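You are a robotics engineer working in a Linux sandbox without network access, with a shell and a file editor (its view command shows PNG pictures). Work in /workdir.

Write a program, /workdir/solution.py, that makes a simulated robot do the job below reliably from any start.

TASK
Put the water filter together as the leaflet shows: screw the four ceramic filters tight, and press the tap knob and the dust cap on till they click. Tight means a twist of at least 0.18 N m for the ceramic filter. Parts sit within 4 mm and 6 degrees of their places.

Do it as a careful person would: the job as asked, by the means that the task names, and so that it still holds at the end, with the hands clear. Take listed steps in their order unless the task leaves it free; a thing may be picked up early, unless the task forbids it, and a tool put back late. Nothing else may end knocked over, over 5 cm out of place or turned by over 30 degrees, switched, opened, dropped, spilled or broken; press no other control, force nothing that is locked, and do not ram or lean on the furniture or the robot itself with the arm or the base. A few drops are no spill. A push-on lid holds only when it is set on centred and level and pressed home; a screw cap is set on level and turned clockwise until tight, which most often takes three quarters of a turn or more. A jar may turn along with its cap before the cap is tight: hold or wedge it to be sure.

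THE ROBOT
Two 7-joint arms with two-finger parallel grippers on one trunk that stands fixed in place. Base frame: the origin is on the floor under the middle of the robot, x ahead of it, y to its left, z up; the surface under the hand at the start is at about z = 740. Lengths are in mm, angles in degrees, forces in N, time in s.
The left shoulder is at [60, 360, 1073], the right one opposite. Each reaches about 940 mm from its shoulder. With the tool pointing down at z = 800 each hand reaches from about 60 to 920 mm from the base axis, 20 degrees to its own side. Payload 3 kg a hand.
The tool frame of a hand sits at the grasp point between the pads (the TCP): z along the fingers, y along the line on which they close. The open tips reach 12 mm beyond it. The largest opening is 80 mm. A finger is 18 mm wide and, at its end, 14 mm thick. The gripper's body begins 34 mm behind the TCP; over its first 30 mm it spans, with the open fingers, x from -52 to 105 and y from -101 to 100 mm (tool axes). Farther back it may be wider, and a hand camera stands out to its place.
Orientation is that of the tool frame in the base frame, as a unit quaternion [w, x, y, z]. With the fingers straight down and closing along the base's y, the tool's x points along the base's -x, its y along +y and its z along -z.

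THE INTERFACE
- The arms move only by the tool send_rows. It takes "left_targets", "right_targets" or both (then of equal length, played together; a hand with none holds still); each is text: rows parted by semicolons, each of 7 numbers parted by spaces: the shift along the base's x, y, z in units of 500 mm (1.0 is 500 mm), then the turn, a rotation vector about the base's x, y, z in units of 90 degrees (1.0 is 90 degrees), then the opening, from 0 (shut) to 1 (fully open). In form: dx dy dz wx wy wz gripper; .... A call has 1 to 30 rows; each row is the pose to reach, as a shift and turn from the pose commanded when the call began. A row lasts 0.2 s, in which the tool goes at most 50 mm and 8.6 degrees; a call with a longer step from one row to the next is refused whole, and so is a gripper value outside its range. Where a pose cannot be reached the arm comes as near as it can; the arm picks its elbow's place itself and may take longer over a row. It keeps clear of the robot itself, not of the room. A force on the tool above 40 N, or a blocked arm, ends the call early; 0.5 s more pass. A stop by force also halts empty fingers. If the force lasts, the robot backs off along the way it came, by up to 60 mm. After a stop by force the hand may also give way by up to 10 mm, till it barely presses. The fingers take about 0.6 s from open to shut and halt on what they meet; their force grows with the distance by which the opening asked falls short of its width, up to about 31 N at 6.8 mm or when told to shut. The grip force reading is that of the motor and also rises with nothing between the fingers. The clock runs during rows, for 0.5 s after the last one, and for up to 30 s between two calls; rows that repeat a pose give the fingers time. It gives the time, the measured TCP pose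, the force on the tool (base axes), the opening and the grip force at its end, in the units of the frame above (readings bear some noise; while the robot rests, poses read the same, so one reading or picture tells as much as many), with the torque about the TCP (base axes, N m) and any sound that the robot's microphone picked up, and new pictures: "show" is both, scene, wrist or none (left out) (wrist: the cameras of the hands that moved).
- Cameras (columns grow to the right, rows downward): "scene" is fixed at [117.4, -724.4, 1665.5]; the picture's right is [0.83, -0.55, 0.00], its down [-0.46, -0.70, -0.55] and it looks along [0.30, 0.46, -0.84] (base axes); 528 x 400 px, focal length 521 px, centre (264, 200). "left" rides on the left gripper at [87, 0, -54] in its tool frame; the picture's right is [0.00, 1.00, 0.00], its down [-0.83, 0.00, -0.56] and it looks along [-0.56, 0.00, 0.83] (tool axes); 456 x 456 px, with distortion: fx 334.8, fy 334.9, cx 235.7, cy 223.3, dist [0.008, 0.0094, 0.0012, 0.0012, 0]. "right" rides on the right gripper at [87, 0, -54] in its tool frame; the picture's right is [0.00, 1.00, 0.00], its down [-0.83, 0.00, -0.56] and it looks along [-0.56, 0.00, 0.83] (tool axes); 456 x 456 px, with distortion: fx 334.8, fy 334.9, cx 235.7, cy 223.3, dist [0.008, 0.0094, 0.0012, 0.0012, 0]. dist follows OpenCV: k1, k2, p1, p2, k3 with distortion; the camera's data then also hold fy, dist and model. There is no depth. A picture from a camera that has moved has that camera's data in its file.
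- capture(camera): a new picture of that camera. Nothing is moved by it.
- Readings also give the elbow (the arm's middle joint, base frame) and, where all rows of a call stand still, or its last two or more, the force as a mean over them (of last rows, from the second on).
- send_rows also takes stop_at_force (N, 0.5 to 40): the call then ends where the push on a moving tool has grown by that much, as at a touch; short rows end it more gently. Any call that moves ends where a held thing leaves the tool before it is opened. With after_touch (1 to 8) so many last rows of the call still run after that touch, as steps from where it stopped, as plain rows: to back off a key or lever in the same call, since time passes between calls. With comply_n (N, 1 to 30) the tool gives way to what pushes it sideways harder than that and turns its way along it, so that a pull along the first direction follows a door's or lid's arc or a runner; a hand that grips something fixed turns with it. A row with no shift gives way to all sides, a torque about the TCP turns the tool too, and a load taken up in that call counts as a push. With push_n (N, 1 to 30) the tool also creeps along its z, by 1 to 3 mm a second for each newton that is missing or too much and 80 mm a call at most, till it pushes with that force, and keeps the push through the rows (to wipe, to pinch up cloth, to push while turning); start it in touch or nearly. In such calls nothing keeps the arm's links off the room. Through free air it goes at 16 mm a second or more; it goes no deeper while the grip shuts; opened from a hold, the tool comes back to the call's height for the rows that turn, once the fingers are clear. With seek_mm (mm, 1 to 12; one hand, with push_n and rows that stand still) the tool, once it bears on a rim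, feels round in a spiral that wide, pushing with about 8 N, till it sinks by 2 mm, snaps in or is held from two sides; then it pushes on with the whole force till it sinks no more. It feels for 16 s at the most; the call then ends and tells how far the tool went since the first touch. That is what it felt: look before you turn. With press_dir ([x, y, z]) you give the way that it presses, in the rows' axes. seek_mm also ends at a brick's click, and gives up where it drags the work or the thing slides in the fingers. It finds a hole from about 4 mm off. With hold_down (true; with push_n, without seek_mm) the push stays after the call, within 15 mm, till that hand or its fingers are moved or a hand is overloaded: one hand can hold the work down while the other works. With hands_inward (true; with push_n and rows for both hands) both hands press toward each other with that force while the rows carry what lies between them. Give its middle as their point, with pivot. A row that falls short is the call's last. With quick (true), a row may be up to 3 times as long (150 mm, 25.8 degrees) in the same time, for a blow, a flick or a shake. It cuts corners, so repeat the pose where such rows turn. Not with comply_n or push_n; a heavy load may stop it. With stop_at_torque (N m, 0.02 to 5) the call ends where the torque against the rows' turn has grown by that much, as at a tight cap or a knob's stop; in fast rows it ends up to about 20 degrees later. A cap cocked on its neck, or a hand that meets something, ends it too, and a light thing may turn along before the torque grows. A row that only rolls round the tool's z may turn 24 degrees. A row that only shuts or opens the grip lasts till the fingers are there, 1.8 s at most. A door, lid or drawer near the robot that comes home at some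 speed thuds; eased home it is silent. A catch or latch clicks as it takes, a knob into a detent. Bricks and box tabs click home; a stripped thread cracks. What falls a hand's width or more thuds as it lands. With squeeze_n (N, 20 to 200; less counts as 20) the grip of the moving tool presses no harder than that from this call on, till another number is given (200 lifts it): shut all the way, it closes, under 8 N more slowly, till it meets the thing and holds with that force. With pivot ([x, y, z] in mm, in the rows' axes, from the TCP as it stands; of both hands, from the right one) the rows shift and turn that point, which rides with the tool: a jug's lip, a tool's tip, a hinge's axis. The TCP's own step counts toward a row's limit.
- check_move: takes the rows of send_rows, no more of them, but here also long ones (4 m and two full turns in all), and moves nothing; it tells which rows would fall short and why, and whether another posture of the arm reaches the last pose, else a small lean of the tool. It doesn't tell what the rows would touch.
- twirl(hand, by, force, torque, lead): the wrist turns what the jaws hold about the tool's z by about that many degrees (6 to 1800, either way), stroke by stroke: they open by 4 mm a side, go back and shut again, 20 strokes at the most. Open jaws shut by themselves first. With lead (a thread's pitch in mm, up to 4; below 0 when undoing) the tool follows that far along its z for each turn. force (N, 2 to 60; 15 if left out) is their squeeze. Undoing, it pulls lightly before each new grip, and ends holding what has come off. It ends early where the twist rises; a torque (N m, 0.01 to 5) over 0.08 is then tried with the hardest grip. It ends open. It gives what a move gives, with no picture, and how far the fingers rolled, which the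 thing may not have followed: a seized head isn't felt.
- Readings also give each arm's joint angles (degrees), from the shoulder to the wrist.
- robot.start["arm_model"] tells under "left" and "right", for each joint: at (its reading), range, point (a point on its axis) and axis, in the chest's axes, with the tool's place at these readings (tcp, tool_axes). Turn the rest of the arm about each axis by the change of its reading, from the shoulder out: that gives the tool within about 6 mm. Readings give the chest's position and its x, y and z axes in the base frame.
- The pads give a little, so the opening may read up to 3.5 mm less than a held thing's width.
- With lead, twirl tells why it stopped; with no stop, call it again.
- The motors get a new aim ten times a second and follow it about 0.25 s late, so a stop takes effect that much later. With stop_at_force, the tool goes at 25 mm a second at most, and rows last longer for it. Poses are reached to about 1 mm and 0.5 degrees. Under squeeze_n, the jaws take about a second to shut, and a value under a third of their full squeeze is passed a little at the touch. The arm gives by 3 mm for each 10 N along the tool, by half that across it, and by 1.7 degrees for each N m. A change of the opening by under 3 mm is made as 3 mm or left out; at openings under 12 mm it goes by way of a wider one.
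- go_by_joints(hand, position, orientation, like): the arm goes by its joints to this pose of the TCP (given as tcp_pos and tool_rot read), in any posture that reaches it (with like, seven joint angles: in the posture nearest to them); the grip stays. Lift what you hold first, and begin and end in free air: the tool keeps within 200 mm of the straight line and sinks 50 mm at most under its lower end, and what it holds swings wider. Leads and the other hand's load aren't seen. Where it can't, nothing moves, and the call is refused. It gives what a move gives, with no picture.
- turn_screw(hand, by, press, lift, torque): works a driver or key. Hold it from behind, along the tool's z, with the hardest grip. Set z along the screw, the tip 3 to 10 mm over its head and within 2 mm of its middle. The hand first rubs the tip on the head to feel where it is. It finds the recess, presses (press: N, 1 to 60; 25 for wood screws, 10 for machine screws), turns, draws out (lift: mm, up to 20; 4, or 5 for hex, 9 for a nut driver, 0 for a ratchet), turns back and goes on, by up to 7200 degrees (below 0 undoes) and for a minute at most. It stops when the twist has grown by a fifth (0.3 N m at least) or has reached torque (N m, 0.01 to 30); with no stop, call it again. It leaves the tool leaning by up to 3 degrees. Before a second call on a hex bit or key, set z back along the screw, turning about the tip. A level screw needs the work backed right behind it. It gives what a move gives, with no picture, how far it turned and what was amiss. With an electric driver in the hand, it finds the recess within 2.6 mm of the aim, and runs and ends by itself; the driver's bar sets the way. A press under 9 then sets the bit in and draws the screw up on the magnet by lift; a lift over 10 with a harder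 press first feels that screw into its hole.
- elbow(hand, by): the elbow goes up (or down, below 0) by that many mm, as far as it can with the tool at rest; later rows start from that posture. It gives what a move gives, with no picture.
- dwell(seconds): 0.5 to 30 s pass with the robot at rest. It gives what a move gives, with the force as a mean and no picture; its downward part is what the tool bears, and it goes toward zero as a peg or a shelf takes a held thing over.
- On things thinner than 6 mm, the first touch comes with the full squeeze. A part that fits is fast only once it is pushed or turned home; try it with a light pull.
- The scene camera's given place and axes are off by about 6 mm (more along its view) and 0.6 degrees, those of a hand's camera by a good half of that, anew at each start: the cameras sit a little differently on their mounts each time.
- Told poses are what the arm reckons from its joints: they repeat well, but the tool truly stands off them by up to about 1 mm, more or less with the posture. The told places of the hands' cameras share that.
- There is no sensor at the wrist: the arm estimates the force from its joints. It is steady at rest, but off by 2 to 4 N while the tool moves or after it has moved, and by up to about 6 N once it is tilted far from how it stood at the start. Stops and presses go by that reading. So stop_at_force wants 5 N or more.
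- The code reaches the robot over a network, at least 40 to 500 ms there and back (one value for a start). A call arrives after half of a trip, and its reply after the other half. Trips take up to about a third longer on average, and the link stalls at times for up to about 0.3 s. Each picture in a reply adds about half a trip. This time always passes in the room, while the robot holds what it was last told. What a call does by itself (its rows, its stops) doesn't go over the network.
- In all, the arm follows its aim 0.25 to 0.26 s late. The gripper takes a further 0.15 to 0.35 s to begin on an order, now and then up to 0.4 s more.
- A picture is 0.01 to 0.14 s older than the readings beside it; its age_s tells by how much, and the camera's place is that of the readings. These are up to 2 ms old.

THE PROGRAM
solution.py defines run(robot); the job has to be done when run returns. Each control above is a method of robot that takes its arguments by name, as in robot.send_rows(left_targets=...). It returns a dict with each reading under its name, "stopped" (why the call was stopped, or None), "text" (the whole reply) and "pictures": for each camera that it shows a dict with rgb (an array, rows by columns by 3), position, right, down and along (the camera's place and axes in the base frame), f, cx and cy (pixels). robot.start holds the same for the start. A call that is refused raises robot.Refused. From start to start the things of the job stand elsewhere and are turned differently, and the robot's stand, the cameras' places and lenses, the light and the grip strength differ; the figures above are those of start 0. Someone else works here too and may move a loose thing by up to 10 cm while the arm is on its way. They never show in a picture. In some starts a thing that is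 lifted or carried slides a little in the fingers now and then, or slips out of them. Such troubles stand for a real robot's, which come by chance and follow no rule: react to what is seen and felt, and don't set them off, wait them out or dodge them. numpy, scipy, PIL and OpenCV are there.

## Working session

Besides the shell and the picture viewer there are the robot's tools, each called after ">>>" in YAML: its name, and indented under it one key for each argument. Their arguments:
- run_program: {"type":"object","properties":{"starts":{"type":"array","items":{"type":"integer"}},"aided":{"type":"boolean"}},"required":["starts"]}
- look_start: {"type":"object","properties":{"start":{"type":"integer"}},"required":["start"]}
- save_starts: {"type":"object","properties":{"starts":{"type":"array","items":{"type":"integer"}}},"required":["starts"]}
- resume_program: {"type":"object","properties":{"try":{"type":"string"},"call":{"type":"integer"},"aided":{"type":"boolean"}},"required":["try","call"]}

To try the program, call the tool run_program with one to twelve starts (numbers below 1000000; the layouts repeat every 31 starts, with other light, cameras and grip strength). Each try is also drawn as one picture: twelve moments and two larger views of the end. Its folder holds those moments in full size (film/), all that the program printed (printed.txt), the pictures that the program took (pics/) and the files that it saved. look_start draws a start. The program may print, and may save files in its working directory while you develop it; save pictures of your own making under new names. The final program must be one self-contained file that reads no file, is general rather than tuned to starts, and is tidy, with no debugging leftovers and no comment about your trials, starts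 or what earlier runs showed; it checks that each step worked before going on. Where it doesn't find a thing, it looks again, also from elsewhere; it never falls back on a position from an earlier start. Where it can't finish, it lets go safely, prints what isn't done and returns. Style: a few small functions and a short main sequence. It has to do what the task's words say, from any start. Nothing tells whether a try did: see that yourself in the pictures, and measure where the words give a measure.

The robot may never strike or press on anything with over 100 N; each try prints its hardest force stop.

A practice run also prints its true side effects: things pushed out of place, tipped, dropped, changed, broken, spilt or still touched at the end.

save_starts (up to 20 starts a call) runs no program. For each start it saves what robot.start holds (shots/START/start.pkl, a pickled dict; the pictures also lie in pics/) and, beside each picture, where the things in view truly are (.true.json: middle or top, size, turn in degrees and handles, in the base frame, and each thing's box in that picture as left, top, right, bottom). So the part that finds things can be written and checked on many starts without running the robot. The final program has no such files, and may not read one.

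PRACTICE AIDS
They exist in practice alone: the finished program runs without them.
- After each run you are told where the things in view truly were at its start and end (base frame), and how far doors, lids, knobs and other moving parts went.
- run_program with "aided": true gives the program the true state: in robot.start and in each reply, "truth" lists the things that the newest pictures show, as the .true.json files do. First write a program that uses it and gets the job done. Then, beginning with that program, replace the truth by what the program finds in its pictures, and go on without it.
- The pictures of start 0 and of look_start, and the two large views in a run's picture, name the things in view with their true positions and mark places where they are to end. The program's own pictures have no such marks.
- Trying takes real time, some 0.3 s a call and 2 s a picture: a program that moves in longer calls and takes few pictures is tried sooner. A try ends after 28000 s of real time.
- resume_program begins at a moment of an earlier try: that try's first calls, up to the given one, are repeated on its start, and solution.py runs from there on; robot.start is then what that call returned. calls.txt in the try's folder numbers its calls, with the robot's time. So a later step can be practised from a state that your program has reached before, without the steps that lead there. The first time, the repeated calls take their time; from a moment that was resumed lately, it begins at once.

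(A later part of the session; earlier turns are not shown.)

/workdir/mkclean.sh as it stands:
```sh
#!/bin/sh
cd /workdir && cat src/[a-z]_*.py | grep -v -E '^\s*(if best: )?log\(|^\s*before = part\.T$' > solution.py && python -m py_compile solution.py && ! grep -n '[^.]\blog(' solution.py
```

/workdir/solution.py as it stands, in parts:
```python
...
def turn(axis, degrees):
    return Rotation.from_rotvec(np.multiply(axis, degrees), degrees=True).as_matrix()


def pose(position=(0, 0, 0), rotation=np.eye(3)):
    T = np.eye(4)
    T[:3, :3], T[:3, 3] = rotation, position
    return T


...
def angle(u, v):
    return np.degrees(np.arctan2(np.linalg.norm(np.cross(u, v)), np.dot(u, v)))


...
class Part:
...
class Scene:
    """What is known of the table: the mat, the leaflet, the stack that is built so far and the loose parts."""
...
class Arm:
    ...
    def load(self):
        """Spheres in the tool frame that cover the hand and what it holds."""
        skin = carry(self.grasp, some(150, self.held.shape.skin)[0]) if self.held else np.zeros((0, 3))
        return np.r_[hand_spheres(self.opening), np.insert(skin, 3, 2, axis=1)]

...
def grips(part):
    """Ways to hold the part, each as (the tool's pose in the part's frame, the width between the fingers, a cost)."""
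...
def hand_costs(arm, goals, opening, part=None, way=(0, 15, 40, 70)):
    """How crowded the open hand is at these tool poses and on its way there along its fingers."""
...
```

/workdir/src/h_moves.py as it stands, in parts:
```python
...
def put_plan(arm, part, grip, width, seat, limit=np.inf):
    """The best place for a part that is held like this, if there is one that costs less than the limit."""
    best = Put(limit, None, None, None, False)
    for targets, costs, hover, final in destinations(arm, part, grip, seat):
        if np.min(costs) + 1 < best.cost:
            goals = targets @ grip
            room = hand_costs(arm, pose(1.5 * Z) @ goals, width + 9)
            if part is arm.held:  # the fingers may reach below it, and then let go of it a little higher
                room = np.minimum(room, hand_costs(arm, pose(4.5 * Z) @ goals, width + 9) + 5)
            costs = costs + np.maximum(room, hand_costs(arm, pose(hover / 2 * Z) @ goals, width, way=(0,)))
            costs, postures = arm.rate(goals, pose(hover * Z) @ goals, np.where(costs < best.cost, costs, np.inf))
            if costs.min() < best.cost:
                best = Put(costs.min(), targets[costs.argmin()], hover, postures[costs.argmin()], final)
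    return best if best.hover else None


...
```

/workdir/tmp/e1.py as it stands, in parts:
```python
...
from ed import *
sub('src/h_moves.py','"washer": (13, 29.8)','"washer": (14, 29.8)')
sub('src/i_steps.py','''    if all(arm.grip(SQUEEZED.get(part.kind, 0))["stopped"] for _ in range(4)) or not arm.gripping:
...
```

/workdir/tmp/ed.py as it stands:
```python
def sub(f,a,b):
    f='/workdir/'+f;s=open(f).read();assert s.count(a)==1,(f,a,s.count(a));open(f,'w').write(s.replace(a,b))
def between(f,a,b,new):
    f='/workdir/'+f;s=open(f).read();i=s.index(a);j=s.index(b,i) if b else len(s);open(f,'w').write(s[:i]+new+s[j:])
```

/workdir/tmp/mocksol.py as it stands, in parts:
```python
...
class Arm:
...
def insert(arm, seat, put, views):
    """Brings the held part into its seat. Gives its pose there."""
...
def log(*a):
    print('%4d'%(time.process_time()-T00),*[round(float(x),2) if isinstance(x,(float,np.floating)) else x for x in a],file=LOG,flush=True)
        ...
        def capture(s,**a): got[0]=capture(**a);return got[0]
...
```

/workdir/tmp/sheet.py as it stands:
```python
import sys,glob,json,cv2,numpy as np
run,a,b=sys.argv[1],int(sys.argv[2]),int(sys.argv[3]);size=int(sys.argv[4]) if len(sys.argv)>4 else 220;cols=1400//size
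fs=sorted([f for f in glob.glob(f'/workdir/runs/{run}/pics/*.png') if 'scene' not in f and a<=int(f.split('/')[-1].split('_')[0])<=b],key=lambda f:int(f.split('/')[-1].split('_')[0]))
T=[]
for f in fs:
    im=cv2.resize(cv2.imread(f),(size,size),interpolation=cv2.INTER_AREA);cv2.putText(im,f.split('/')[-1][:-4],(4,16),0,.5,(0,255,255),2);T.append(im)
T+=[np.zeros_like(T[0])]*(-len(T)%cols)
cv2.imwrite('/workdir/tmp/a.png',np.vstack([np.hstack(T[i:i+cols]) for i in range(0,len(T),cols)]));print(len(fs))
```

View /workdir/tmp/a.png

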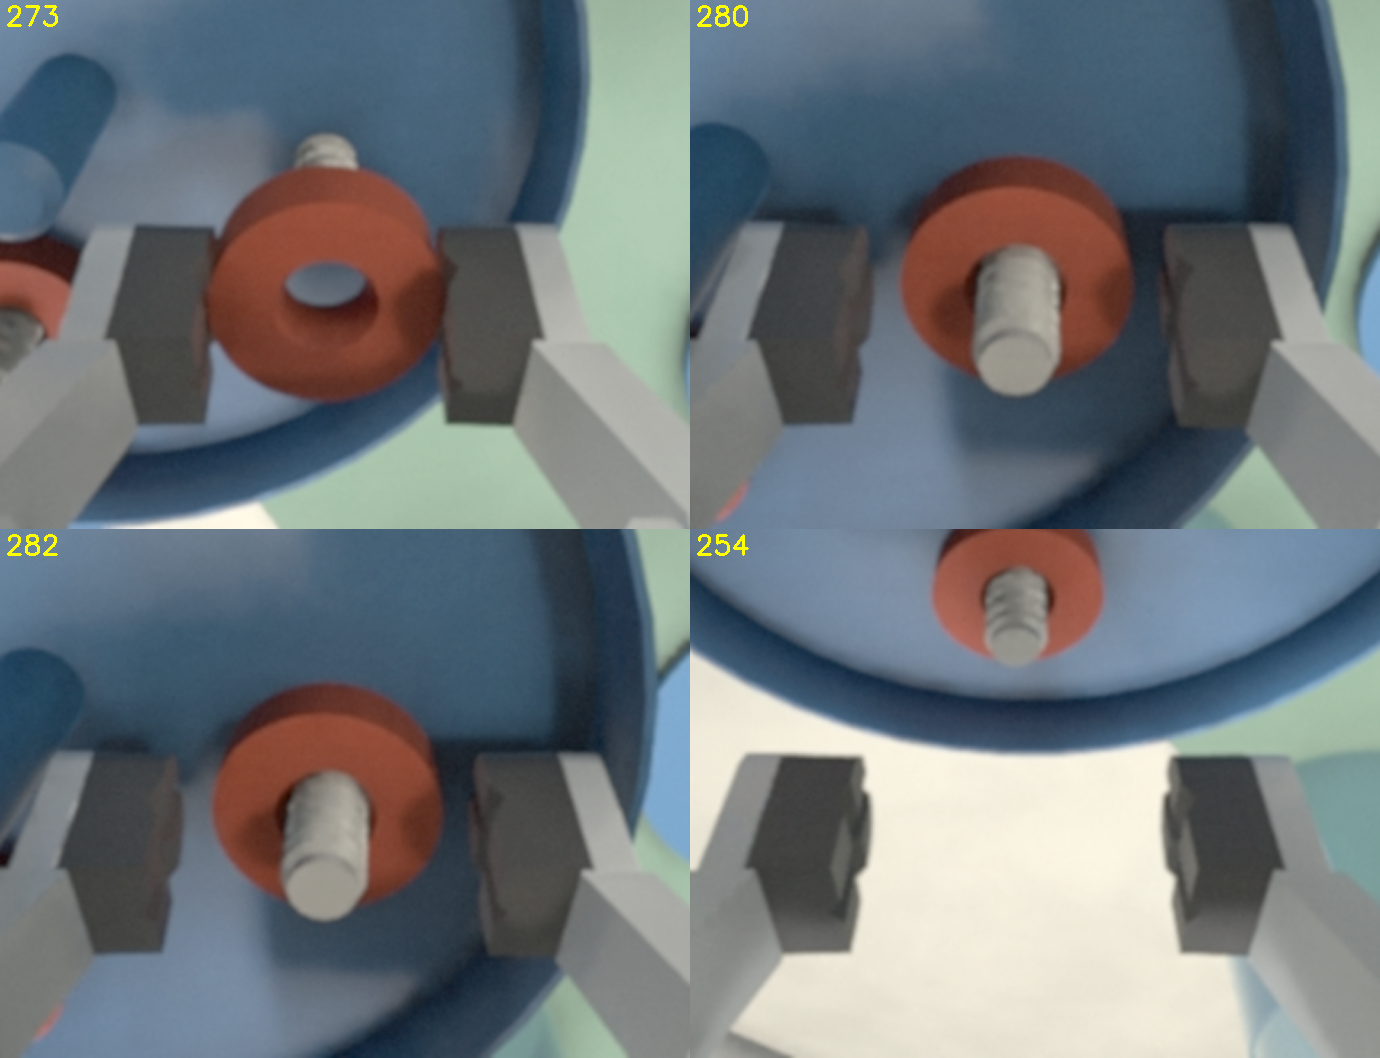

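```bash
cd /workdir && export OMP_NUM_THREADS=1 OPENBLAS_NUM_THREADS=1 && cat > tmp/wedge.py <<'EOF'
import runpy,types,numpy as np,json,glob
S=types.SimpleNamespace(**runpy.run_path('/workdir/solution.py'))
sc=S.Scene();sc.fixtures=[];plate=S.Part('plate',S.pose([490,20,882]));sc.stack=[plate]
arm=types.SimpleNamespace(scene=sc,columns=[])
w=S.Part('washer',plate.T@S.pose([30,30,11]))
print('angle of closing line from the radius:',list(range(0,91,15)))
for grip,width,cost in S.grips(w)[::2]:
    goals=np.array([w.T@S.pose(rotation=S.turn(S.Z,45-90+a))@grip for a in range(0,91,15)])
    print('slant %3d'%round(S.angle(grip[:3,2],-S.Z)*np.sign(grip[0,2])),*[(e,S.hand_costs(arm,S.pose(1.5*S.Z)@goals,width+e).round(1)) for e in (9,17)])
p=json.load(open('runs/042_start315/pics/273_right.json'));print('315:',S.angle(np.array(p['right'])*[1,1,0],[-30,30,0]))
EOF
python tmp/wedge.py
python - <<'EOF'
# the washer releases with a 40 N stop or 'does not sit' in the earlier logged runs: closing line against the radius
import re,glob,pickle,numpy as np
rows=[]
for f in sorted(glob.glob('/workdir/runs/03[5679]_*/log.txt')):
    L=open(f).read().split('\n')
    for i,l in enumerate(L):
        m=re.match(r'v(\d+)v\d+ +\d+ inspect washer [\d.]+ \[(.*)\]',l)
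        if m:
            d=pickle.load(open(f[:-7]+'v%03d.pkl'%int(m[1]),'rb'));T=d['tool'];P=[t for k,t in d['parts'] if k=='plate'][0]
            r=(T[:3,3]+45*T[:3,2]-P[:3,3])[:2];y=T[:2,1];a=np.degrees(np.arccos(abs(r@y)/np.linalg.norm(r)/np.linalg.norm(y)))
            rows.append((a,any('40 N' in x for x in L[i-2:i]),'TROUBLE' in L[i+1]))
R=np.array(rows)
for lo,hi in((0,22),(22,37),(37,52),(52,91)):
    k=(R[:,0]>=lo)&(R[:,0]<hi);print(lo,hi,'releases',k.sum(),'40 N stops',int(R[k,1].sum()),'did not sit',int(R[k,2].sum()))
EOF
```

```text
angle of closing line from the radius: [0, 15, 30, 45, 60, 75, 90]
slant   0 (9, array([inf, 2.9, 0.6, 0. , 0. , 0. , 0. ])) (17, array([inf, inf, inf,  3.,  0.,  0.,  0.]))
slant  12 (9, array([inf, inf, 0.9, 0.3, 0.1, 0.1, 0.6])) (17, array([inf, inf, inf, 3.3, 0.1, 0.1, 0.6]))
slant -12 (9, array([inf, 3. , 1.5, 0.1, 0.1, 0.1, 0.1])) (17, array([inf, inf, inf, 3. , 0.1, 0.1, 0.1]))
slant  24 (9, array([ 3., inf, inf, inf, inf, inf, inf])) (17, array([inf, inf, inf, inf, inf, inf, inf]))
slant -24 (9, array([3. , 3. , 1.5, 0.6, 0.6, 0.6, 0.6])) (17, array([inf, inf, inf, inf, 0.6, 0.6, 0.6]))
slant  36 (9, array([3.6, inf, inf, inf, inf, inf, inf])) (17, array([inf, inf, inf, inf, inf, inf, inf]))
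slant -36 (9, array([5.6, inf, inf, 2.7, 1.5, 1.5, 1.5])) (17, array([inf, inf, inf, inf, 2.6, 1.5, 1.5]))
315: 16.927513064147043
0 22 releases 0 40 N stops 0 did not sit 0
22 37 releases 2 40 N stops 0 did not sit 0
37 52 releases 34 40 N stops 2 did not sit 4
52 91 releases 58 40 N stops 0 did not sit 1
```

```bash
cd /workdir && python - <<'EOF'
import glob,re
for run in ('042_start313','040_start301'):
    C=[l.split() for l in open(f'runs/{run}/calls.txt')]
    P=sorted([f.split('/')[-1][:-4] for f in glob.glob(f'runs/{run}/pics/*.png') if '000_' not in f],key=lambda s:int(s.split('_')[0]))
    n=0;run_=[]
    for i,c in enumerate(C):
        if c[3]=='send_rows': run_.append(i)
        else:
            if 8<=len(run_)<=16 and C[run_[0]-1][3]=='capture' and c[3]=='go_by_joints': print(run,'after pic',P[n-1],'calls',run_[0]+1,[round(float(C[j][1])-float(C[j-1][1]),1) for j in run_])
            run_=[];n+=c[3]=='capture'
EOF
```

```text
042_start313 after pic 268_right calls 234 [3.5, 1.7, 1.1, 1.6, 1.4, 1.2, 1.5, 1.4, 1.1, 1.6, 1.1, 1.4, 2.3]
042_start313 after pic 881_left calls 823 [3.5, 2.0, 1.4, 1.6, 1.4, 1.4, 1.2, 1.5, 1.7, 1.6, 1.5, 1.2, 1.5, 2.4]
042_start313 after pic 950_right calls 891 [1.4, 0.7, 2.8, 3.7, 0.7, 0.8, 2.0, 2.3, 1.6]
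040_start301 after pic 340_right calls 297 [3.5, 2.1, 1.2, 1.6, 1.4, 1.2, 1.6, 1.5, 1.2, 1.8, 1.2, 1.6, 2.4]
```

```bash
cd /workdir && export OMP_NUM_THREADS=1 OPENBLAS_NUM_THREADS=1 && cat > tmp/e2.py <<'EOF'
import sys; sys.path.insert(0,'tmp')
from ed import *
sub('src/h_moves.py','''            goals = targets @ grip
            room = hand_costs(arm, pose(1.5 * Z) @ goals, width + 9)
''','''            goals, opening = targets @ grip, width + 9
            if final and part.kind == "washer":  # the opening fingers must not wedge between the plate's rim and its peg
                opening += 10
            room = hand_costs(arm, pose(1.5 * Z) @ goals, opening)
''')
sub('src/h_moves.py','pose(4.5 * Z) @ goals, width + 9) + 5)','pose(4.5 * Z) @ goals, opening) + 5)')
EOF
python tmp/e2.py && ./mk.sh && cp solution.py tmp/mocksol.py && ./mkclean.sh; diff tmp/final_041.py solution.py; sed -i 's/for e in (9,17)/for e in (19,)/' tmp/wedge.py && python tmp/wedge.py; cat tmp/mocktest.py | head -60
```

```text
72:# Middle and reach of each colour in log(red / green), log(blue / green) and brightness.
1257,1258c1257,1260
<             goals = targets @ grip
<             room = hand_costs(arm, pose(1.5 * Z) @ goals, width + 9)
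---
>             goals, opening = targets @ grip, width + 9
>             if final and part.kind == "washer":  # the opening fingers must not wedge between the plate's rim and its peg
>                 opening += 10
>             room = hand_costs(arm, pose(1.5 * Z) @ goals, opening)
1260c1262
<                 room = np.minimum(room, hand_costs(arm, pose(4.5 * Z) @ goals, width + 9) + 5)
---
>                 room = np.minimum(room, hand_costs(arm, pose(4.5 * Z) @ goals, opening) + 5)
angle of closing line from the radius: [0, 15, 30, 45, 60, 75, 90]
slant   0 (19, array([inf, inf, inf, inf, 0.1, 0. , 0. ]))
slant  12 (19, array([inf, inf, inf, inf, 0.1, 0.1, 0.6]))
slant -12 (19, array([inf, inf, inf, inf, 0.6, 0.1, 0.1]))
slant  24 (19, array([inf, inf, inf, inf, inf, inf, inf]))
slant -24 (19, array([inf, inf, inf, inf, 0.9, 0.6, 0.6]))
slant  36 (19, array([inf, inf, inf, inf, inf, inf, inf]))
slant -36 (19, array([inf, inf, inf, inf, inf, 1.5, 1.5]))
315: 16.927513064147043
import runpy,sys,os,glob,json,pickle,time,traceback
sys.path.insert(0,'/workdir/tmp')
from mock import *
import vlib,t4
def one(L):
    os.makedirs(f'/tmp/mk/{L}',exist_ok=True);os.chdir(f'/tmp/mk/{L}')
    G={};exec(compile(open('/workdir/tmp/mocksol.py').read(),'solution.py','exec'),G)
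    def survey(arms):
        sc=arms[0].scene;G['ARMS'][:]=arms;s=t4.layout(L)[0]
        sc.mat=G['Block'](s.mat.T,s.mat.half);sc.fixtures=[G['Block'](b.T,b.half) for b in s.fixtures];sc.stack=[G['Part'](p.kind,p.T) for p in s.stack];sc.loose=[G['Part'](p.kind,p.T) for p in s.loose]
        if os.environ.get('SNAP'): G['restore'](pickle.load(open(os.environ['SNAP'],'rb')),arms)
        n=lambda k,P:sum(p.kind==k for p in P)
        G['SEATS'][:]=[seat for i,seat in enumerate(G['SEATS']) if n(seat.kind,G['SEATS'][:i+1])<=n(seat.kind,sc.loose) and (seat.base=='tank' or n(seat.base,sc.loose))]
        G['SEATS'][:]=[seat for seat in G['SEATS'] if seat.base=='tank' or n(seat.base,G['SEATS'])]
        G['SEATS'][:]=[seat for seat in G['SEATS'] if seat.base=='tank' or n(seat.base,G['SEATS'])]
        if len(G['SEATS'])<17: print('only',len(G['SEATS']))
    G['survey']=survey;G['Arm'].view=lambda s:type('V',(),{})();G['agreement']=lambda *a:.8;G['refine']=lambda *a,**k:.8;G['grade']=lambda *a,**k:.8;G['hook']=lambda r:None
    G['screw']=G['press']=G['square']=G['centre']=G['inspect']=lambda *a:True;G['Scene'].locate=lambda *a:True;G['Scene'].settle=lambda *a,**k:.8;G['Scene'].update=lambda *a:None;G['checkpoint']=lambda *a:None
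    m=Mock(G,L);oldpick=G['take'];oldrel=G['release']
    def pick(plan): m.width[plan.arm.side]=plan.width-.2;oldpick(plan)
    def rel(arm): m.width[arm.side]=0;return oldrel(arm)
    old=G['Arm'].travel
    def travel(a,goal,q):
        try: old(a,goal,q)
        except G['Trouble']:
            print('  noway',a.side,a.q.round(),a.tool[:3,3].round(),q.round(),goal[:3,3].round());pickle.dump((G['snapshot'](m),a.side,[(b.q,b.tool,b.opening) for b in G['ARMS']],goal,q),open('/tmp/mk/noway.pkl','wb'));raise
    G['Arm'].travel=travel
    G['take']=pick;G['release']=rel;t0=time.process_time()
    G['run'](m);print('layout',L,m.n,'calls','%.0f s'%(time.process_time()-t0),flush=True)
for L in sys.argv[1:]: one(int(L))
```

>>> run_program:
  starts: [318,319,320,321,322,346]

```text
start 318: the program ran to its end; ended at 1637 s after 824 calls; force stops 1, the hardest at 42 N; side effects: none; picture: runs/044_start318/film.png
truly, at the start (base frame, mm): steel filter tank middle [481.0, 0.0, 819.0], turned 177.0 degrees; black cartridge middle [383.0, -174.0, 789.0], turned -157.0 degrees; beige cartridge middle [263.0, -4.0, 789.0], turned -130.0 degrees; blue filter plate middle [518.0, 210.0, 769.0], turned -90.0 degrees; red rubber washer middle [613.0, 86.0, 752.0], turned 90.0 degrees; red rubber washer middle [254.0, -315.0, 753.0], turned -113.0 degrees; red rubber washer middle [345.0, -252.0, 753.0], turned -4.0 degrees; red rubber washer middle [486.0, -289.0, 753.0], turned 12.0 degrees; clear upper tank middle [548.0, 415.0, 798.0], turned -114.0 degrees; blue filter lid middle [342.0, 310.0, 762.0], turned -90.0 degrees; white filler cup middle [374.0, 187.0, 762.0], turned 176.0 degrees; red tap knob middle [264.0, -94.0, 762.0], turned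 -21.0 degrees; ceramic filter middle [381.0, -317.0, 767.0], turned -81.0 degrees; ceramic filter middle [417.0, -443.0, 767.0], turned 5.0 degrees; ceramic filter middle [426.0, -234.0, 768.0], turned 177.0 degrees; ceramic filter middle [304.0, -376.0, 768.0], turned 97.0 degrees
truly, at the end (base frame, mm): steel filter tank middle [480.0, -9.0, 819.0], turned 177.0 degrees; blue filter plate middle [480.0, -26.0, 902.0], turned 177.0 degrees; red rubber washer middle [448.0, -54.0, 897.0], turned -102.0 degrees; red rubber washer middle [512.0, 2.0, 897.0], turned 51.0 degrees; red rubber washer middle [508.0, -58.0, 897.0], turned 129.0 degrees; clear upper tank middle [479.0, -26.0, 942.0], turned -176.0 degrees; blue filter lid middle [479.0, -26.0, 997.0], turned -122.0 degrees; white filler cup middle [479.0, -26.0, 1010.0], turned 157.0 degrees; yellow felt plug middle [478.0, -25.0, 1018.0], turned 115.0 degrees; ceramic filter middle [451.0, 6.0, 941.0], turned 130.0 degrees; ceramic filter middle [508.0, -57.0, 941.0], turned -179.0 degrees; ceramic filter middle [448.0, -54.0, 941.0], turned -141.0 degrees; ceramic filter middle [511.0, 3.0, 941.0], turned -151.0 degrees; black dust cap middle [479.0, -26.0, 1034.0], turned -168.0 degrees
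Trouble: the filter slipped
Not done: the knob did not click

start 319: the program ran to its end; ended at 1633 s after 791 calls; force stops 0; side effects: none; picture: runs/044_start319/film.png
truly, at the start (base frame, mm): steel filter tank middle [518.0, 75.0, 819.0], turned -89.0 degrees; black cartridge middle [436.0, -483.0, 780.0], turned -38.0 degrees; beige cartridge middle [569.0, -254.0, 789.0], turned 141.0 degrees; blue filter plate middle [596.0, 263.0, 769.0], turned -100.0 degrees; red rubber washer middle [309.0, -154.0, 753.0], turned 45.0 degrees; red rubber washer middle [404.0, -80.0, 753.0], turned 61.0 degrees; red rubber washer middle [516.0, -136.0, 753.0], turned -16.0 degrees; red rubber washer middle [456.0, -121.0, 753.0], turned -71.0 degrees; clear upper tank middle [604.0, 505.0, 797.0], turned -149.0 degrees; blue filter lid middle [385.0, 364.0, 762.0], turned -89.0 degrees; white filler cup middle [325.0, 201.0, 762.0], turned 18.0 degrees; yellow felt plug middle [394.0, 571.0, 757.0], turned 179.0 degrees; red tap knob middle [306.0, -247.0, 762.0], turned 63.0 degrees; ceramic filter middle [460.0, -298.0, 768.0], turned 176.0 degrees; ceramic filter middle [395.0, -255.0, 768.0], turned 91.0 degrees; ceramic filter middle [344.0, -65.0, 768.0], turned -15.0 degrees
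truly, at the end (base frame, mm): steel filter tank middle [521.0, 74.0, 819.0], turned -90.0 degrees; blue filter plate middle [539.0, 74.0, 902.0], turned -180.0 degrees; red rubber washer middle [569.0, 44.0, 897.0], turned 162.0 degrees; red rubber washer middle [570.0, 104.0, 897.0], turned -2.0 degrees; red rubber washer middle [509.0, 44.0, 897.0], turned -103.0 degrees; clear upper tank middle [539.0, 75.0, 942.0], turned 137.0 degrees; blue filter lid middle [539.0, 75.0, 997.0], turned -119.0 degrees; white filler cup middle [538.0, 74.0, 1010.0], turned -55.0 degrees; yellow felt plug middle [538.0, 74.0, 1018.0], turned -92.0 degrees; red tap knob middle [441.0, 74.0, 831.0], turned -135.0 degrees; ceramic filter middle [510.0, 44.0, 941.0], turned -85.0 degrees; ceramic filter middle [569.0, 105.0, 941.0], turned -139.0 degrees; ceramic filter middle [509.0, 104.0, 941.0], turned -112.0 degrees; ceramic filter middle [570.0, 45.0, 941.0], turned -102.0 degrees; black dust cap middle [538.0, 74.0, 1034.0], turned -58.0 degrees; green painted board middle [477.0, 74.0, 744.0], turned -89.0 degrees
The water filter is put together.

start 320: the program ran to its end; ended at 1496 s after 780 calls; force stops 0; side effects: none; picture: runs/044_start320/film.png
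truly, at the start (base frame, mm): steel filter tank middle [573.0, -30.0, 819.0], turned -90.0 degrees; black cartridge middle [361.0, -218.0, 789.0], turned 149.0 degrees; beige cartridge middle [645.0, -447.0, 789.0], turned 75.0 degrees; blue filter plate middle [618.0, 160.0, 769.0], turned -90.0 degrees; red rubber washer middle [374.0, -132.0, 753.0], turned 105.0 degrees; red rubber washer middle [597.0, -199.0, 753.0], turned -12.0 degrees; red rubber washer middle [472.0, -420.0, 753.0], turned 71.0 degrees; red rubber washer middle [424.0, -216.0, 753.0], turned 61.0 degrees; clear upper tank middle [629.0, 444.0, 797.0], turned -10.0 degrees; blue filter lid middle [442.0, 260.0, 762.0], turned -90.0 degrees; white filler cup middle [381.0, -33.0, 762.0], turned 12.0 degrees; yellow felt plug middle [413.0, 503.0, 757.0], turned -154.0 degrees; red tap knob middle [493.0, -327.0, 762.0], turned 45.0 degrees; ceramic filter middle [535.0, -158.0, 767.0], turned 53.0 degrees; ceramic filter middle [432.0, -280.0, 767.0], turned -6.0 degrees; ceramic filter middle [669.0, -507.0, 765.0], turned 174.0 degrees
truly, at the end (base frame, mm): steel filter tank middle [572.0, -29.0, 819.0], turned -91.0 degrees; blue filter plate middle [590.0, -30.0, 902.0], turned -91.0 degrees; red rubber washer middle [618.0, -61.0, 897.0], turned 132.0 degrees; red rubber washer middle [558.0, -59.0, 897.0], turned -61.0 degrees; red rubber washer middle [620.0, -1.0, 897.0], turned 113.0 degrees; clear upper tank middle [590.0, -29.0, 942.0], turned -100.0 degrees; blue filter lid middle [590.0, -29.0, 997.0], turned -108.0 degrees; white filler cup middle [590.0, -29.0, 1010.0], turned -7.0 degrees; yellow felt plug middle [590.0, -30.0, 1018.0], turned 35.0 degrees; red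 tap knob middle [492.0, -27.0, 831.0], turned 147.0 degrees; ceramic filter middle [619.0, -61.0, 941.0], turned -133.0 degrees; ceramic filter middle [561.0, 1.0, 941.0], turned -107.0 degrees; ceramic filter middle [621.0, -1.0, 941.0], turned -133.0 degrees; ceramic filter middle [559.0, -59.0, 941.0], turned -136.0 degrees; black dust cap middle [590.0, -29.0, 1034.0], turned -26.0 degrees; green painted board middle [530.0, -29.0, 744.0], turned -90.0 degrees
Trouble: the filter is not where it was
The water filter is put together.

start 321: the program ran to its end; ended at 1695 s after 875 calls; force stops 0; side effects: none; picture: runs/044_start321/film.png
truly, at the start (base frame, mm): steel filter tank middle [472.0, -80.0, 819.0], turned -90.0 degrees; black cartridge middle [275.0, -349.0, 789.0], turned -111.0 degrees; beige cartridge middle [321.0, -112.0, 789.0], turned -127.0 degrees; blue filter plate middle [518.0, 110.0, 769.0], turned -90.0 degrees; red rubber washer middle [296.0, -1.0, 753.0], turned -138.0 degrees; red rubber washer middle [281.0, -499.0, 753.0], turned 108.0 degrees; red rubber washer middle [547.0, -397.0, 753.0], turned -5.0 degrees; red rubber washer middle [486.0, -462.0, 753.0], turned -94.0 degrees; clear upper tank middle [571.0, 329.0, 797.0], turned 97.0 degrees; blue filter lid middle [342.0, 210.0, 762.0], turned -90.0 degrees; white filler cup middle [275.0, 64.0, 762.0], turned 95.0 degrees; yellow felt plug middle [383.0, 352.0, 766.0], turned -86.0 degrees; red tap knob middle [351.0, -243.0, 762.0], turned -127.0 degrees; ceramic filter middle [552.0, -204.0, 767.0], turned 167.0 degrees; ceramic filter middle [388.0, -342.0, 767.0], turned 108.0 degrees; ceramic filter middle [360.0, -591.0,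 758.0], turned -172.0 degrees
truly, at the end (base frame, mm): steel filter tank middle [473.0, -80.0, 819.0], turned -93.0 degrees; blue filter plate middle [492.0, -82.0, 902.0], turned -92.0 degrees; red rubber washer middle [461.0, -110.0, 897.0], turned 175.0 degrees; red rubber washer middle [522.0, -112.0, 897.0], turned 108.0 degrees; red rubber washer middle [523.0, -53.0, 897.0], turned -35.0 degrees; clear upper tank middle [493.0, -82.0, 942.0], turned -11.0 degrees; blue filter lid middle [492.0, -82.0, 997.0], turned 178.0 degrees; white filler cup middle [492.0, -81.0, 1010.0], turned 33.0 degrees; yellow felt plug middle [491.0, -81.0, 1018.0], turned 132.0 degrees; red tap knob middle [393.0, -76.0, 831.0], turned 162.0 degrees; ceramic filter middle [521.0, -113.0, 941.0], turned 33.0 degrees; ceramic filter middle [523.0, -53.0, 941.0], turned -68.0 degrees; ceramic filter middle [461.0, -110.0, 941.0], turned -149.0 degrees; ceramic filter middle [464.0, -50.0, 941.0], turned -105.0 degrees; black dust cap middle [492.0, -81.0, 1034.0], turned 76.0 degrees; green painted board middle [430.0, -80.0, 744.0], turned -90.0 degrees
Trouble: the right arm finds no free way
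Trouble: the washer is not where it was
The water filter is put together.

start 322: the program ran to its end; ended at 1690 s after 860 calls; force stops 0; side effects: none; picture: runs/044_start322/film.png
truly, at the start (base frame, mm): steel filter tank middle [525.0, 16.0, 819.0], turned -177.0 degrees; black cartridge middle [276.0, -27.0, 789.0], turned -139.0 degrees; beige cartridge middle [406.0, -384.0, 789.0], turned 177.0 degrees; blue filter plate middle [518.0, 210.0, 769.0], turned -90.0 degrees; red rubber washer middle [440.0, -316.0, 753.0], turned -73.0 degrees; red rubber washer middle [593.0, -233.0, 753.0], turned 169.0 degrees; red rubber washer middle [569.0, -371.0, 753.0], turned -166.0 degrees; red rubber washer middle [473.0, -397.0, 753.0], turned 104.0 degrees; clear upper tank middle [569.0, 402.0, 798.0], turned -69.0 degrees; blue filter lid middle [342.0, 310.0, 762.0], turned -90.0 degrees; white filler cup middle [323.0, 93.0, 762.0], turned -147.0 degrees; yellow felt plug middle [311.0, 475.0, 766.0], turned 77.0 degrees; red tap knob middle [250.0, -270.0, 762.0], turned 110.0 degrees; ceramic filter middle [501.0, -139.0, 767.0], turned -30.0 degrees; ceramic filter middle [372.0, -307.0, 767.0], turned -100.0 degrees; ceramic filter middle [399.0, -169.0, 767.0], turned 149.0 degrees
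truly, at the end (base frame, mm): steel filter tank middle [527.0, 19.0, 819.0], turned -179.0 degrees; blue filter plate middle [529.0, 1.0, 902.0], turned -88.0 degrees; red rubber washer middle [500.0, -30.0, 897.0], turned -31.0 degrees; red rubber washer middle [560.0, -28.0, 897.0], turned -98.0 degrees; red rubber washer middle [498.0, 30.0, 897.0], turned -91.0 degrees; red rubber washer middle [558.0, 33.0, 897.0], turned 96.0 degrees; clear upper tank middle [528.0, 1.0, 942.0], turned -127.0 degrees; blue filter lid middle [529.0, 1.0, 997.0], turned -114.0 degrees; white filler cup middle [528.0, 1.0, 1010.0], turned 154.0 degrees; yellow felt plug middle [527.0, 2.0, 1018.0], turned -88.0 degrees; ceramic filter middle [498.0, 30.0, 941.0], turned -132.0 degrees; ceramic filter middle [500.0, -30.0, 941.0], turned -122.0 degrees; ceramic filter middle [560.0, -27.0, 941.0], turned 26.0 degrees; ceramic filter middle [558.0, 33.0, 941.0], turned -90.0 degrees; black dust cap middle [528.0, 1.0, 1034.0], turned -69.0 degrees; green painted board middle [431.0, 21.0, 744.0], turned -90.0 degrees
Trouble: the fingers did not get hold of the washer
The water filter is put together.

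start 346: the program ran to its end; ended at 1640 s after 843 calls; force stops 1, the hardest at 40 N; side effects: none; picture: runs/044_start346/film.png
truly, at the start (base frame, mm): steel filter tank middle [472.0, 20.0, 819.0], turned -90.0 degrees; black cartridge middle [267.0, 84.0, 789.0], turned 35.0 degrees; beige cartridge middle [316.0, -120.0, 789.0], turned -176.0 degrees; blue filter plate middle [628.0, 207.0, 768.0], turned -96.0 degrees; red rubber washer middle [401.0, -327.0, 753.0], turned 100.0 degrees; red rubber washer middle [445.0, -156.0, 753.0], turned 170.0 degrees; red rubber washer middle [289.0, -208.0, 753.0], turned -139.0 degrees; red rubber washer middle [571.0, -286.0, 753.0], turned -133.0 degrees; clear upper tank middle [584.0, 388.0, 798.0], turned 179.0 degrees; blue filter lid middle [342.0, 310.0, 762.0], turned -90.0 degrees; white filler cup middle [320.0, 2.0, 762.0], turned 5.0 degrees; yellow felt plug middle [270.0, 569.0, 757.0], turned 1.0 degrees; red tap knob middle [559.0, -338.0, 762.0], turned -27.0 degrees; ceramic filter middle [581.0, -448.0, 766.0], turned -153.0 degrees; ceramic filter middle [323.0, -331.0, 768.0], turned -90.0 degrees; ceramic filter middle [441.0, -460.0, 758.0], turned 109.0 degrees
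truly, at the end (base frame, mm): steel filter tank middle [473.0, 24.0, 819.0], turned -92.0 degrees; blue filter plate middle [492.0, 23.0, 902.0], turned 178.0 degrees; red rubber washer middle [521.0, -8.0, 897.0], turned -171.0 degrees; red rubber washer middle [460.0, -5.0, 897.0], turned 153.0 degrees; red rubber washer middle [523.0, 52.0, 897.0], turned -134.0 degrees; clear upper tank middle [493.0, 24.0, 942.0], turned 117.0 degrees; blue filter lid middle [492.0, 23.0, 997.0], turned -122.0 degrees; white filler cup middle [491.0, 23.0, 1010.0], turned 2.0 degrees; yellow felt plug middle [490.0, 23.0, 1018.0], turned -168.0 degrees; red tap knob middle [393.0, 26.0, 831.0], turned 152.0 degrees; ceramic filter middle [521.0, -8.0, 941.0], turned -136.0 degrees; ceramic filter middle [461.0, -5.0, 941.0], turned 122.0 degrees; ceramic filter middle [523.0, 52.0, 941.0], turned -127.0 degrees; ceramic filter middle [463.0, 55.0, 941.0], turned 161.0 degrees; black dust cap middle [491.0, 23.0, 1034.0], turned 2.0 degrees; green painted board middle [430.0, 21.0, 744.0], turned -90.0 degrees
Trouble: the plate slipped
The water filter is put together.
```

```bash
cd /workdir && python tmp/sheet.py 044_start318 66 135 280; awk '$4=="capture"{n++} {printf "%s:%.1f:%s%s  ", $1, $2-p, substr($4,1,4), ($4=="capture"? "#" n:""); p=$2}' runs/044_start318/calls.txt | cut -c900-2600; echo; ls runs/044_start318/pics/*.png | grep -v 000_ | awk -F/ '{n++; if (n>18&&n<42) printf "%d=%s ", n, $NF}'
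```

```text
11
.9:go_b  67:0.2:capt#23  68:4.1:send  69:0.1:capt#24  70:4.1:send  71:1.7:send  72:1.6:send  73:0.2:capt#25  74:3.4:go_b  75:2.3:go_b  76:2.2:go_b  77:2.2:go_b  78:2.2:go_b  79:1.1:go_b  80:0.2:capt#26  81:3.7:send  82:0.2:capt#27  83:4.0:send  84:0.8:send  85:3.1:send  86:2.6:send  87:0.9:send  88:0.8:send  89:1.6:send  90:2.5:send  91:0.1:capt#28  92:1.1:send  93:0.2:capt#29  94:2.1:send  95:3.6:send  96:1.5:send  97:3.8:send  98:0.8:send  99:3.9:send  100:0.8:send  101:3.9:send  102:0.8:send  103:0.9:send  104:3.2:go_b  105:1.9:go_b  106:2.4:send  107:3.3:go_b  108:0.1:capt#30  109:4.3:send  110:0.1:capt#31  111:4.0:send  112:1.6:send  113:1.7:send  114:0.1:capt#32  115:2.3:go_b  116:1.6:go_b  117:1.0:go_b  118:0.1:capt#33  119:5.1:send  120:0.1:capt#34  121:2.6:send  122:0.8:send  123:3.5:send  124:0.8:send  125:1.6:send  126:2.5:send  127:0.1:capt#35  128:1.2:send  129:0.1:capt#36  130:3.0:send  131:1.7:go_b  132:0.1:capt#37  133:4.1:send  134:0.1:capt#38  135:3.8:send  136:1.6:send  137:1.6:send  138:0.2:capt#39  139:2.5:go_b  140:2.1:go_b  141:0.1:capt#40  142:5.2:send  143:0.1:capt#41  144:2.9:send  145:0.9:send  146:3.4:send  147:1.7:send  148:2.4:send  149:0.1:capt#42  150:1.1:send  151:0.2:capt#43  152:4.6:go_b  153:2.3:send  154:3.0:go_b  155:0.1:capt#44  156:1.1:send  157:0.2:capt#45  158:4.0:send  159:1.9:go_b  160:0.1:capt#46  161:4.7:send  162:0.1:capt#47  163:5.0:send  164:1.6:send  165:1.6:send  166:0.2:capt#48  167:3.0:go_b  168:1.7:go_b  169:1.6:go_b  170:0.1:capt#49  171:2.5:send  172:0.1:capt#50  173:1.5:send  174:0.8:send  175:2.3:send  176:0.8:send  177:1.9:send  178:2.5:send  179:0.1:capt#51  180:1.1:send  181:0.1:capt#52  182:6.1:go_b  183:2.4:go_

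19=060_left.png 20=063_left.png 21=069_left.png 22=072_left.png 23=082_left.png 24=084_left.png 25=089_left.png 26=097_left.png 27=100_left.png 28=111_left.png 29=113_left.png 30=131_right.png 31=133_right.png 32=138_right.png 33=142_right.png 34=145_right.png 35=152_right.png 36=155_right.png 37=158_right.png 38=160_right.png 39=165_right.png 40=168_right.png 41=170_right.png 
```

View /workdir/tmp/a.png

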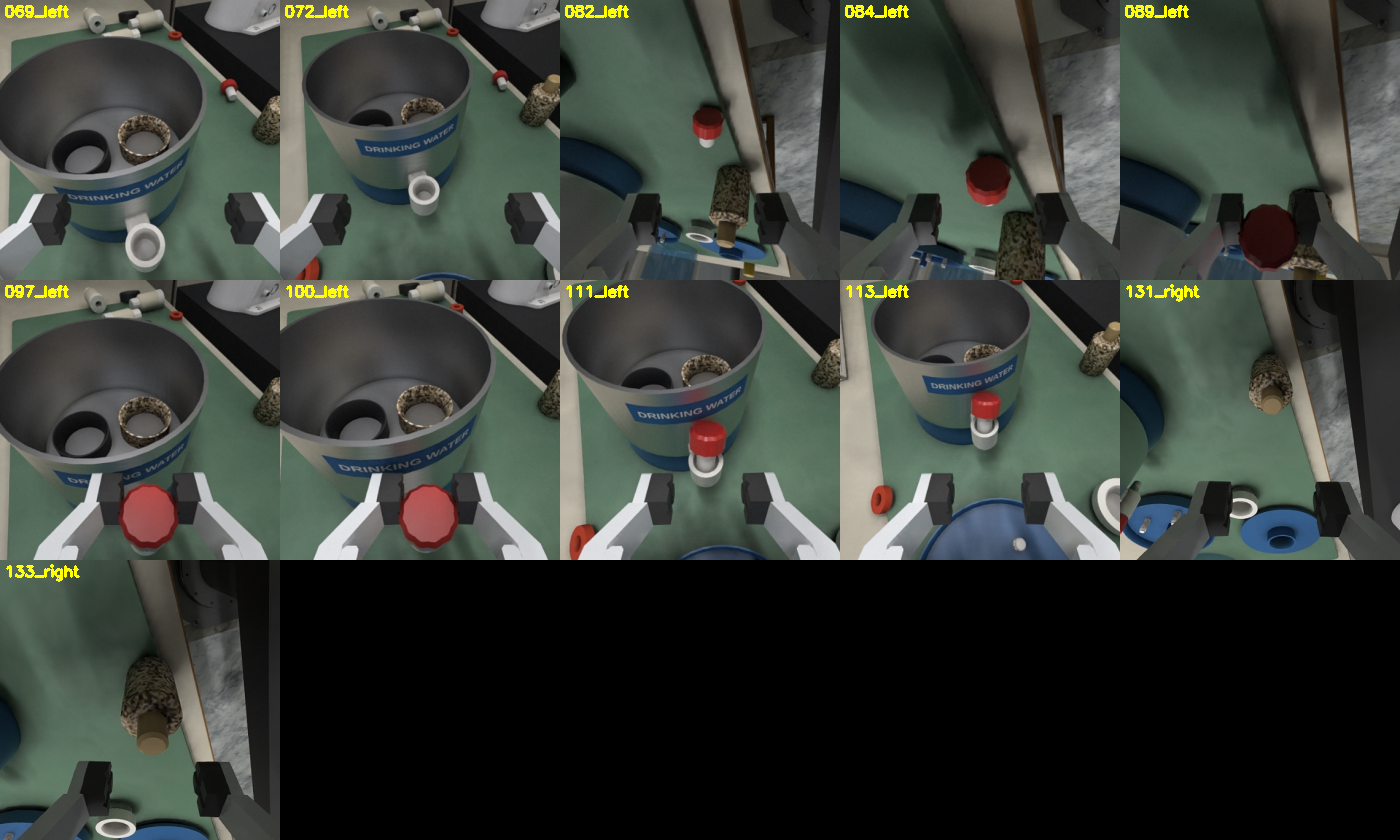

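```bash
cd /workdir && cat > tmp/crop.py <<'EOF'
import sys,glob,json,cv2,numpy as np
run=sys.argv[1];K=np.array(list(map(float,sys.argv[2].split(','))));a,b=int(sys.argv[3]),int(sys.argv[4]);A=np.array(list(map(float,sys.argv[5].split(','))))
T=[]
for f in sorted(glob.glob(f'/workdir/runs/{run}/pics/*.png'),key=lambda f:int(f.split('/')[-1].split('_')[0])):
    n=int(f.split('/')[-1].split('_')[0])
    if 'scene' in f or not a<=n<=b: continue
    p=json.load(open(f[:-3]+'json'));d=K-p['position'];l=np.array([d@p['right'],d@p['down'],d@p['along']]);u,v=l[:2]/l[2]*p['f']+(p['cx'],p['cy'])
    out=(K[:2]-A)/98
    if l[2]>0 and 15<u<440 and 15<v<440 and (np.array(p['position'][:2])-A)@out>30:
        h=int(40*p['f']/l[2]);im=cv2.getRectSubPix(cv2.imread(f),(2*h,2*h),(u,v));im=cv2.resize(im,(280,280),interpolation=cv2.INTER_CUBIC);cv2.putText(im,f.split('/')[-1][:-4],(4,16),0,.5,(0,255,255),2);T.append(im)
T=T[:10]+T[10:][-10:];T+=[0*T[0]]*(-len(T)%5)
cv2.imwrite('/workdir/tmp/a.png',np.vstack([np.hstack(T[i:i+5]) for i in range(0,len(T),5)]))
EOF
python tmp/crop.py 044_start318 485,78,840 60 2000 480,-20; for n in 097 100 111 113; do cat runs/044_start318/pics/${n}_left.json | cut -c1-150; echo; done
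```

```text
{"position": [493.4, 102.5, 983.9], "right": [-0.9357, 0.3529, -0.0021], "down": [0.2796, 0.7378, -0.6144], "along": [-0.2153, -0.5754, -0.789], "f": 

{"position": [494.5, 102.2, 967.1], "right": [-0.9352, 0.354, 0.0056], "down": [0.2763, 0.7398, -0.6135], "along": [-0.2214, -0.5722, -0.7897], "f": 3

{"position": [503.5, 129.4, 980.9], "right": [-0.9389, 0.3442, -0.0033], "down": [0.2933, 0.7951, -0.5308], "along": [-0.18, -0.4992, -0.8475], "f": 3

{"position": [516.9, 168.5, 999.6], "right": [-0.9389, 0.3442, -0.0036], "down": [0.2936, 0.7953, -0.5304], "along": [-0.1796, -0.4991, -0.8478], "f":
```

View /workdir/tmp/a.png

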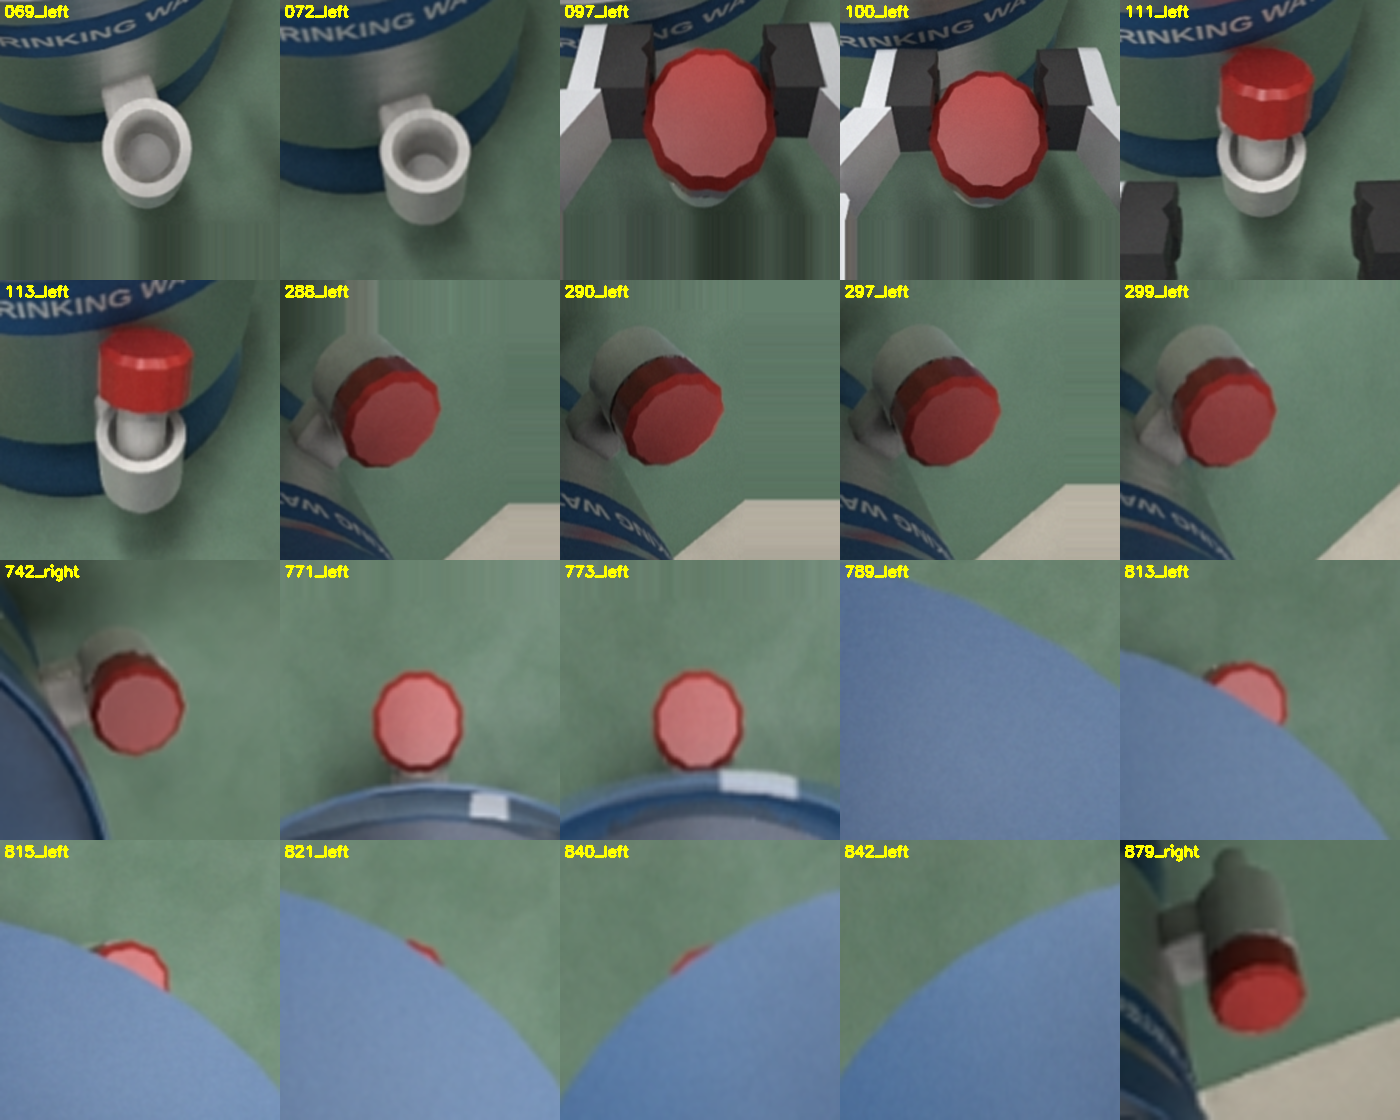

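```bash
cd /workdir && cp solution.py tmp/final_044.py && cat > tmp/probe.py <<'EOF'
def run(robot):
    s = robot.start
    print(s["left_tcp_pos"], s["left_tool_rot"], s["left_opening"], s["left_contact_force"], s["stopped"], [l for l in s["text"].split("\n") if "heard" in l])
    r = robot.capture(camera="left")
    print([(t["name"], t["centre"], t["tilt"], t["yaw"]) for t in r["truth"] if "knob" in t["name"] or "steel" in t["name"]])
    raise KeyError("probe only")
EOF
cp tmp/probe.py solution.py
```

```text
(no output)
```

>>> resume_program:
  try: "044_start318"
  call: 85
  aided: true

```text
start 318: the program crashed; ended at 169 s after 1 calls; force stops 0; side effects: wf knob is still touched; picture: runs/045_start318/film.png
truly, at the start (base frame, mm): steel filter tank middle [481.0, 0.0, 819.0], turned 177.0 degrees; black cartridge middle [383.0, -174.0, 789.0], turned -157.0 degrees; beige cartridge middle [263.0, -4.0, 789.0], turned -130.0 degrees; blue filter plate middle [518.0, 210.0, 769.0], turned -90.0 degrees; red rubber washer middle [613.0, 86.0, 752.0], turned 90.0 degrees; red rubber washer middle [254.0, -315.0, 753.0], turned -113.0 degrees; red rubber washer middle [345.0, -252.0, 753.0], turned -4.0 degrees; red rubber washer middle [486.0, -289.0, 753.0], turned 12.0 degrees; clear upper tank middle [548.0, 415.0, 798.0], turned -114.0 degrees; blue filter lid middle [342.0, 310.0, 762.0], turned -90.0 degrees; white filler cup middle [374.0, 187.0, 762.0], turned 176.0 degrees; red tap knob middle [264.0, -94.0, 762.0], turned -21.0 degrees; ceramic filter middle [381.0, -317.0, 767.0], turned -81.0 degrees; ceramic filter middle [417.0, -443.0, 767.0], turned 5.0 degrees; ceramic filter middle [426.0, -234.0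, 768.0], turned 177.0 degrees; ceramic filter middle [304.0, -376.0, 768.0], turned 97.0 degrees
truly, at the end (base frame, mm): steel filter tank middle [482.0, 0.0, 819.0], turned 177.0 degrees; black cartridge middle [384.0, -174.0, 789.0], turned -157.0 degrees; beige cartridge middle [264.0, -4.0, 789.0], turned -130.0 degrees; blue filter plate middle [519.0, 210.0, 769.0], turned -90.0 degrees; red rubber washer middle [256.0, -315.0, 753.0], turned -113.0 degrees; red rubber washer middle [346.0, -252.0, 753.0], turned -4.0 degrees; red rubber washer middle [488.0, -289.0, 753.0], turned 12.0 degrees; clear upper tank middle [548.0, 415.0, 798.0], turned -113.0 degrees; blue filter lid middle [343.0, 310.0, 762.0], turned -90.0 degrees; white filler cup middle [375.0, 187.0, 762.0], turned 176.0 degrees; yellow felt plug middle [338.0, 521.0, 757.0], turned -77.0 degrees; red tap knob middle [487.0, 84.0, 850.0], turned 37.0 degrees; ceramic filter middle [383.0, -317.0, 768.0], turned -81.0 degrees; ceramic filter middle [419.0, -443.0, 767.0], turned 5.0 degrees; ceramic filter middle [427.0, -234.0, 768.0], turned 177.0 degrees; ceramic filter middle [306.0, -377.0, 768.0], turned 97.0 degrees
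[485.1, 78.0, 860.7] [-0.447, -0.478, 0.687, -0.315] 24.8 [-1.1, 0.3, 4.0] stopped in row 12 (left hand): the force on the tool changed by as much as was asked; the commanded pose now lies on the row's line, as far along as the tool got []
[('steel filter tank', [482.0, 0.0, 819.0], 0, 177.0), ('red tap knob', [487.0, 84.0, 850.0], 5, 37.0)]
Traceback (most recent call last):
  File "solution.py", line 6, in run
    raise KeyError("probe only")
KeyError: 'probe only'
```

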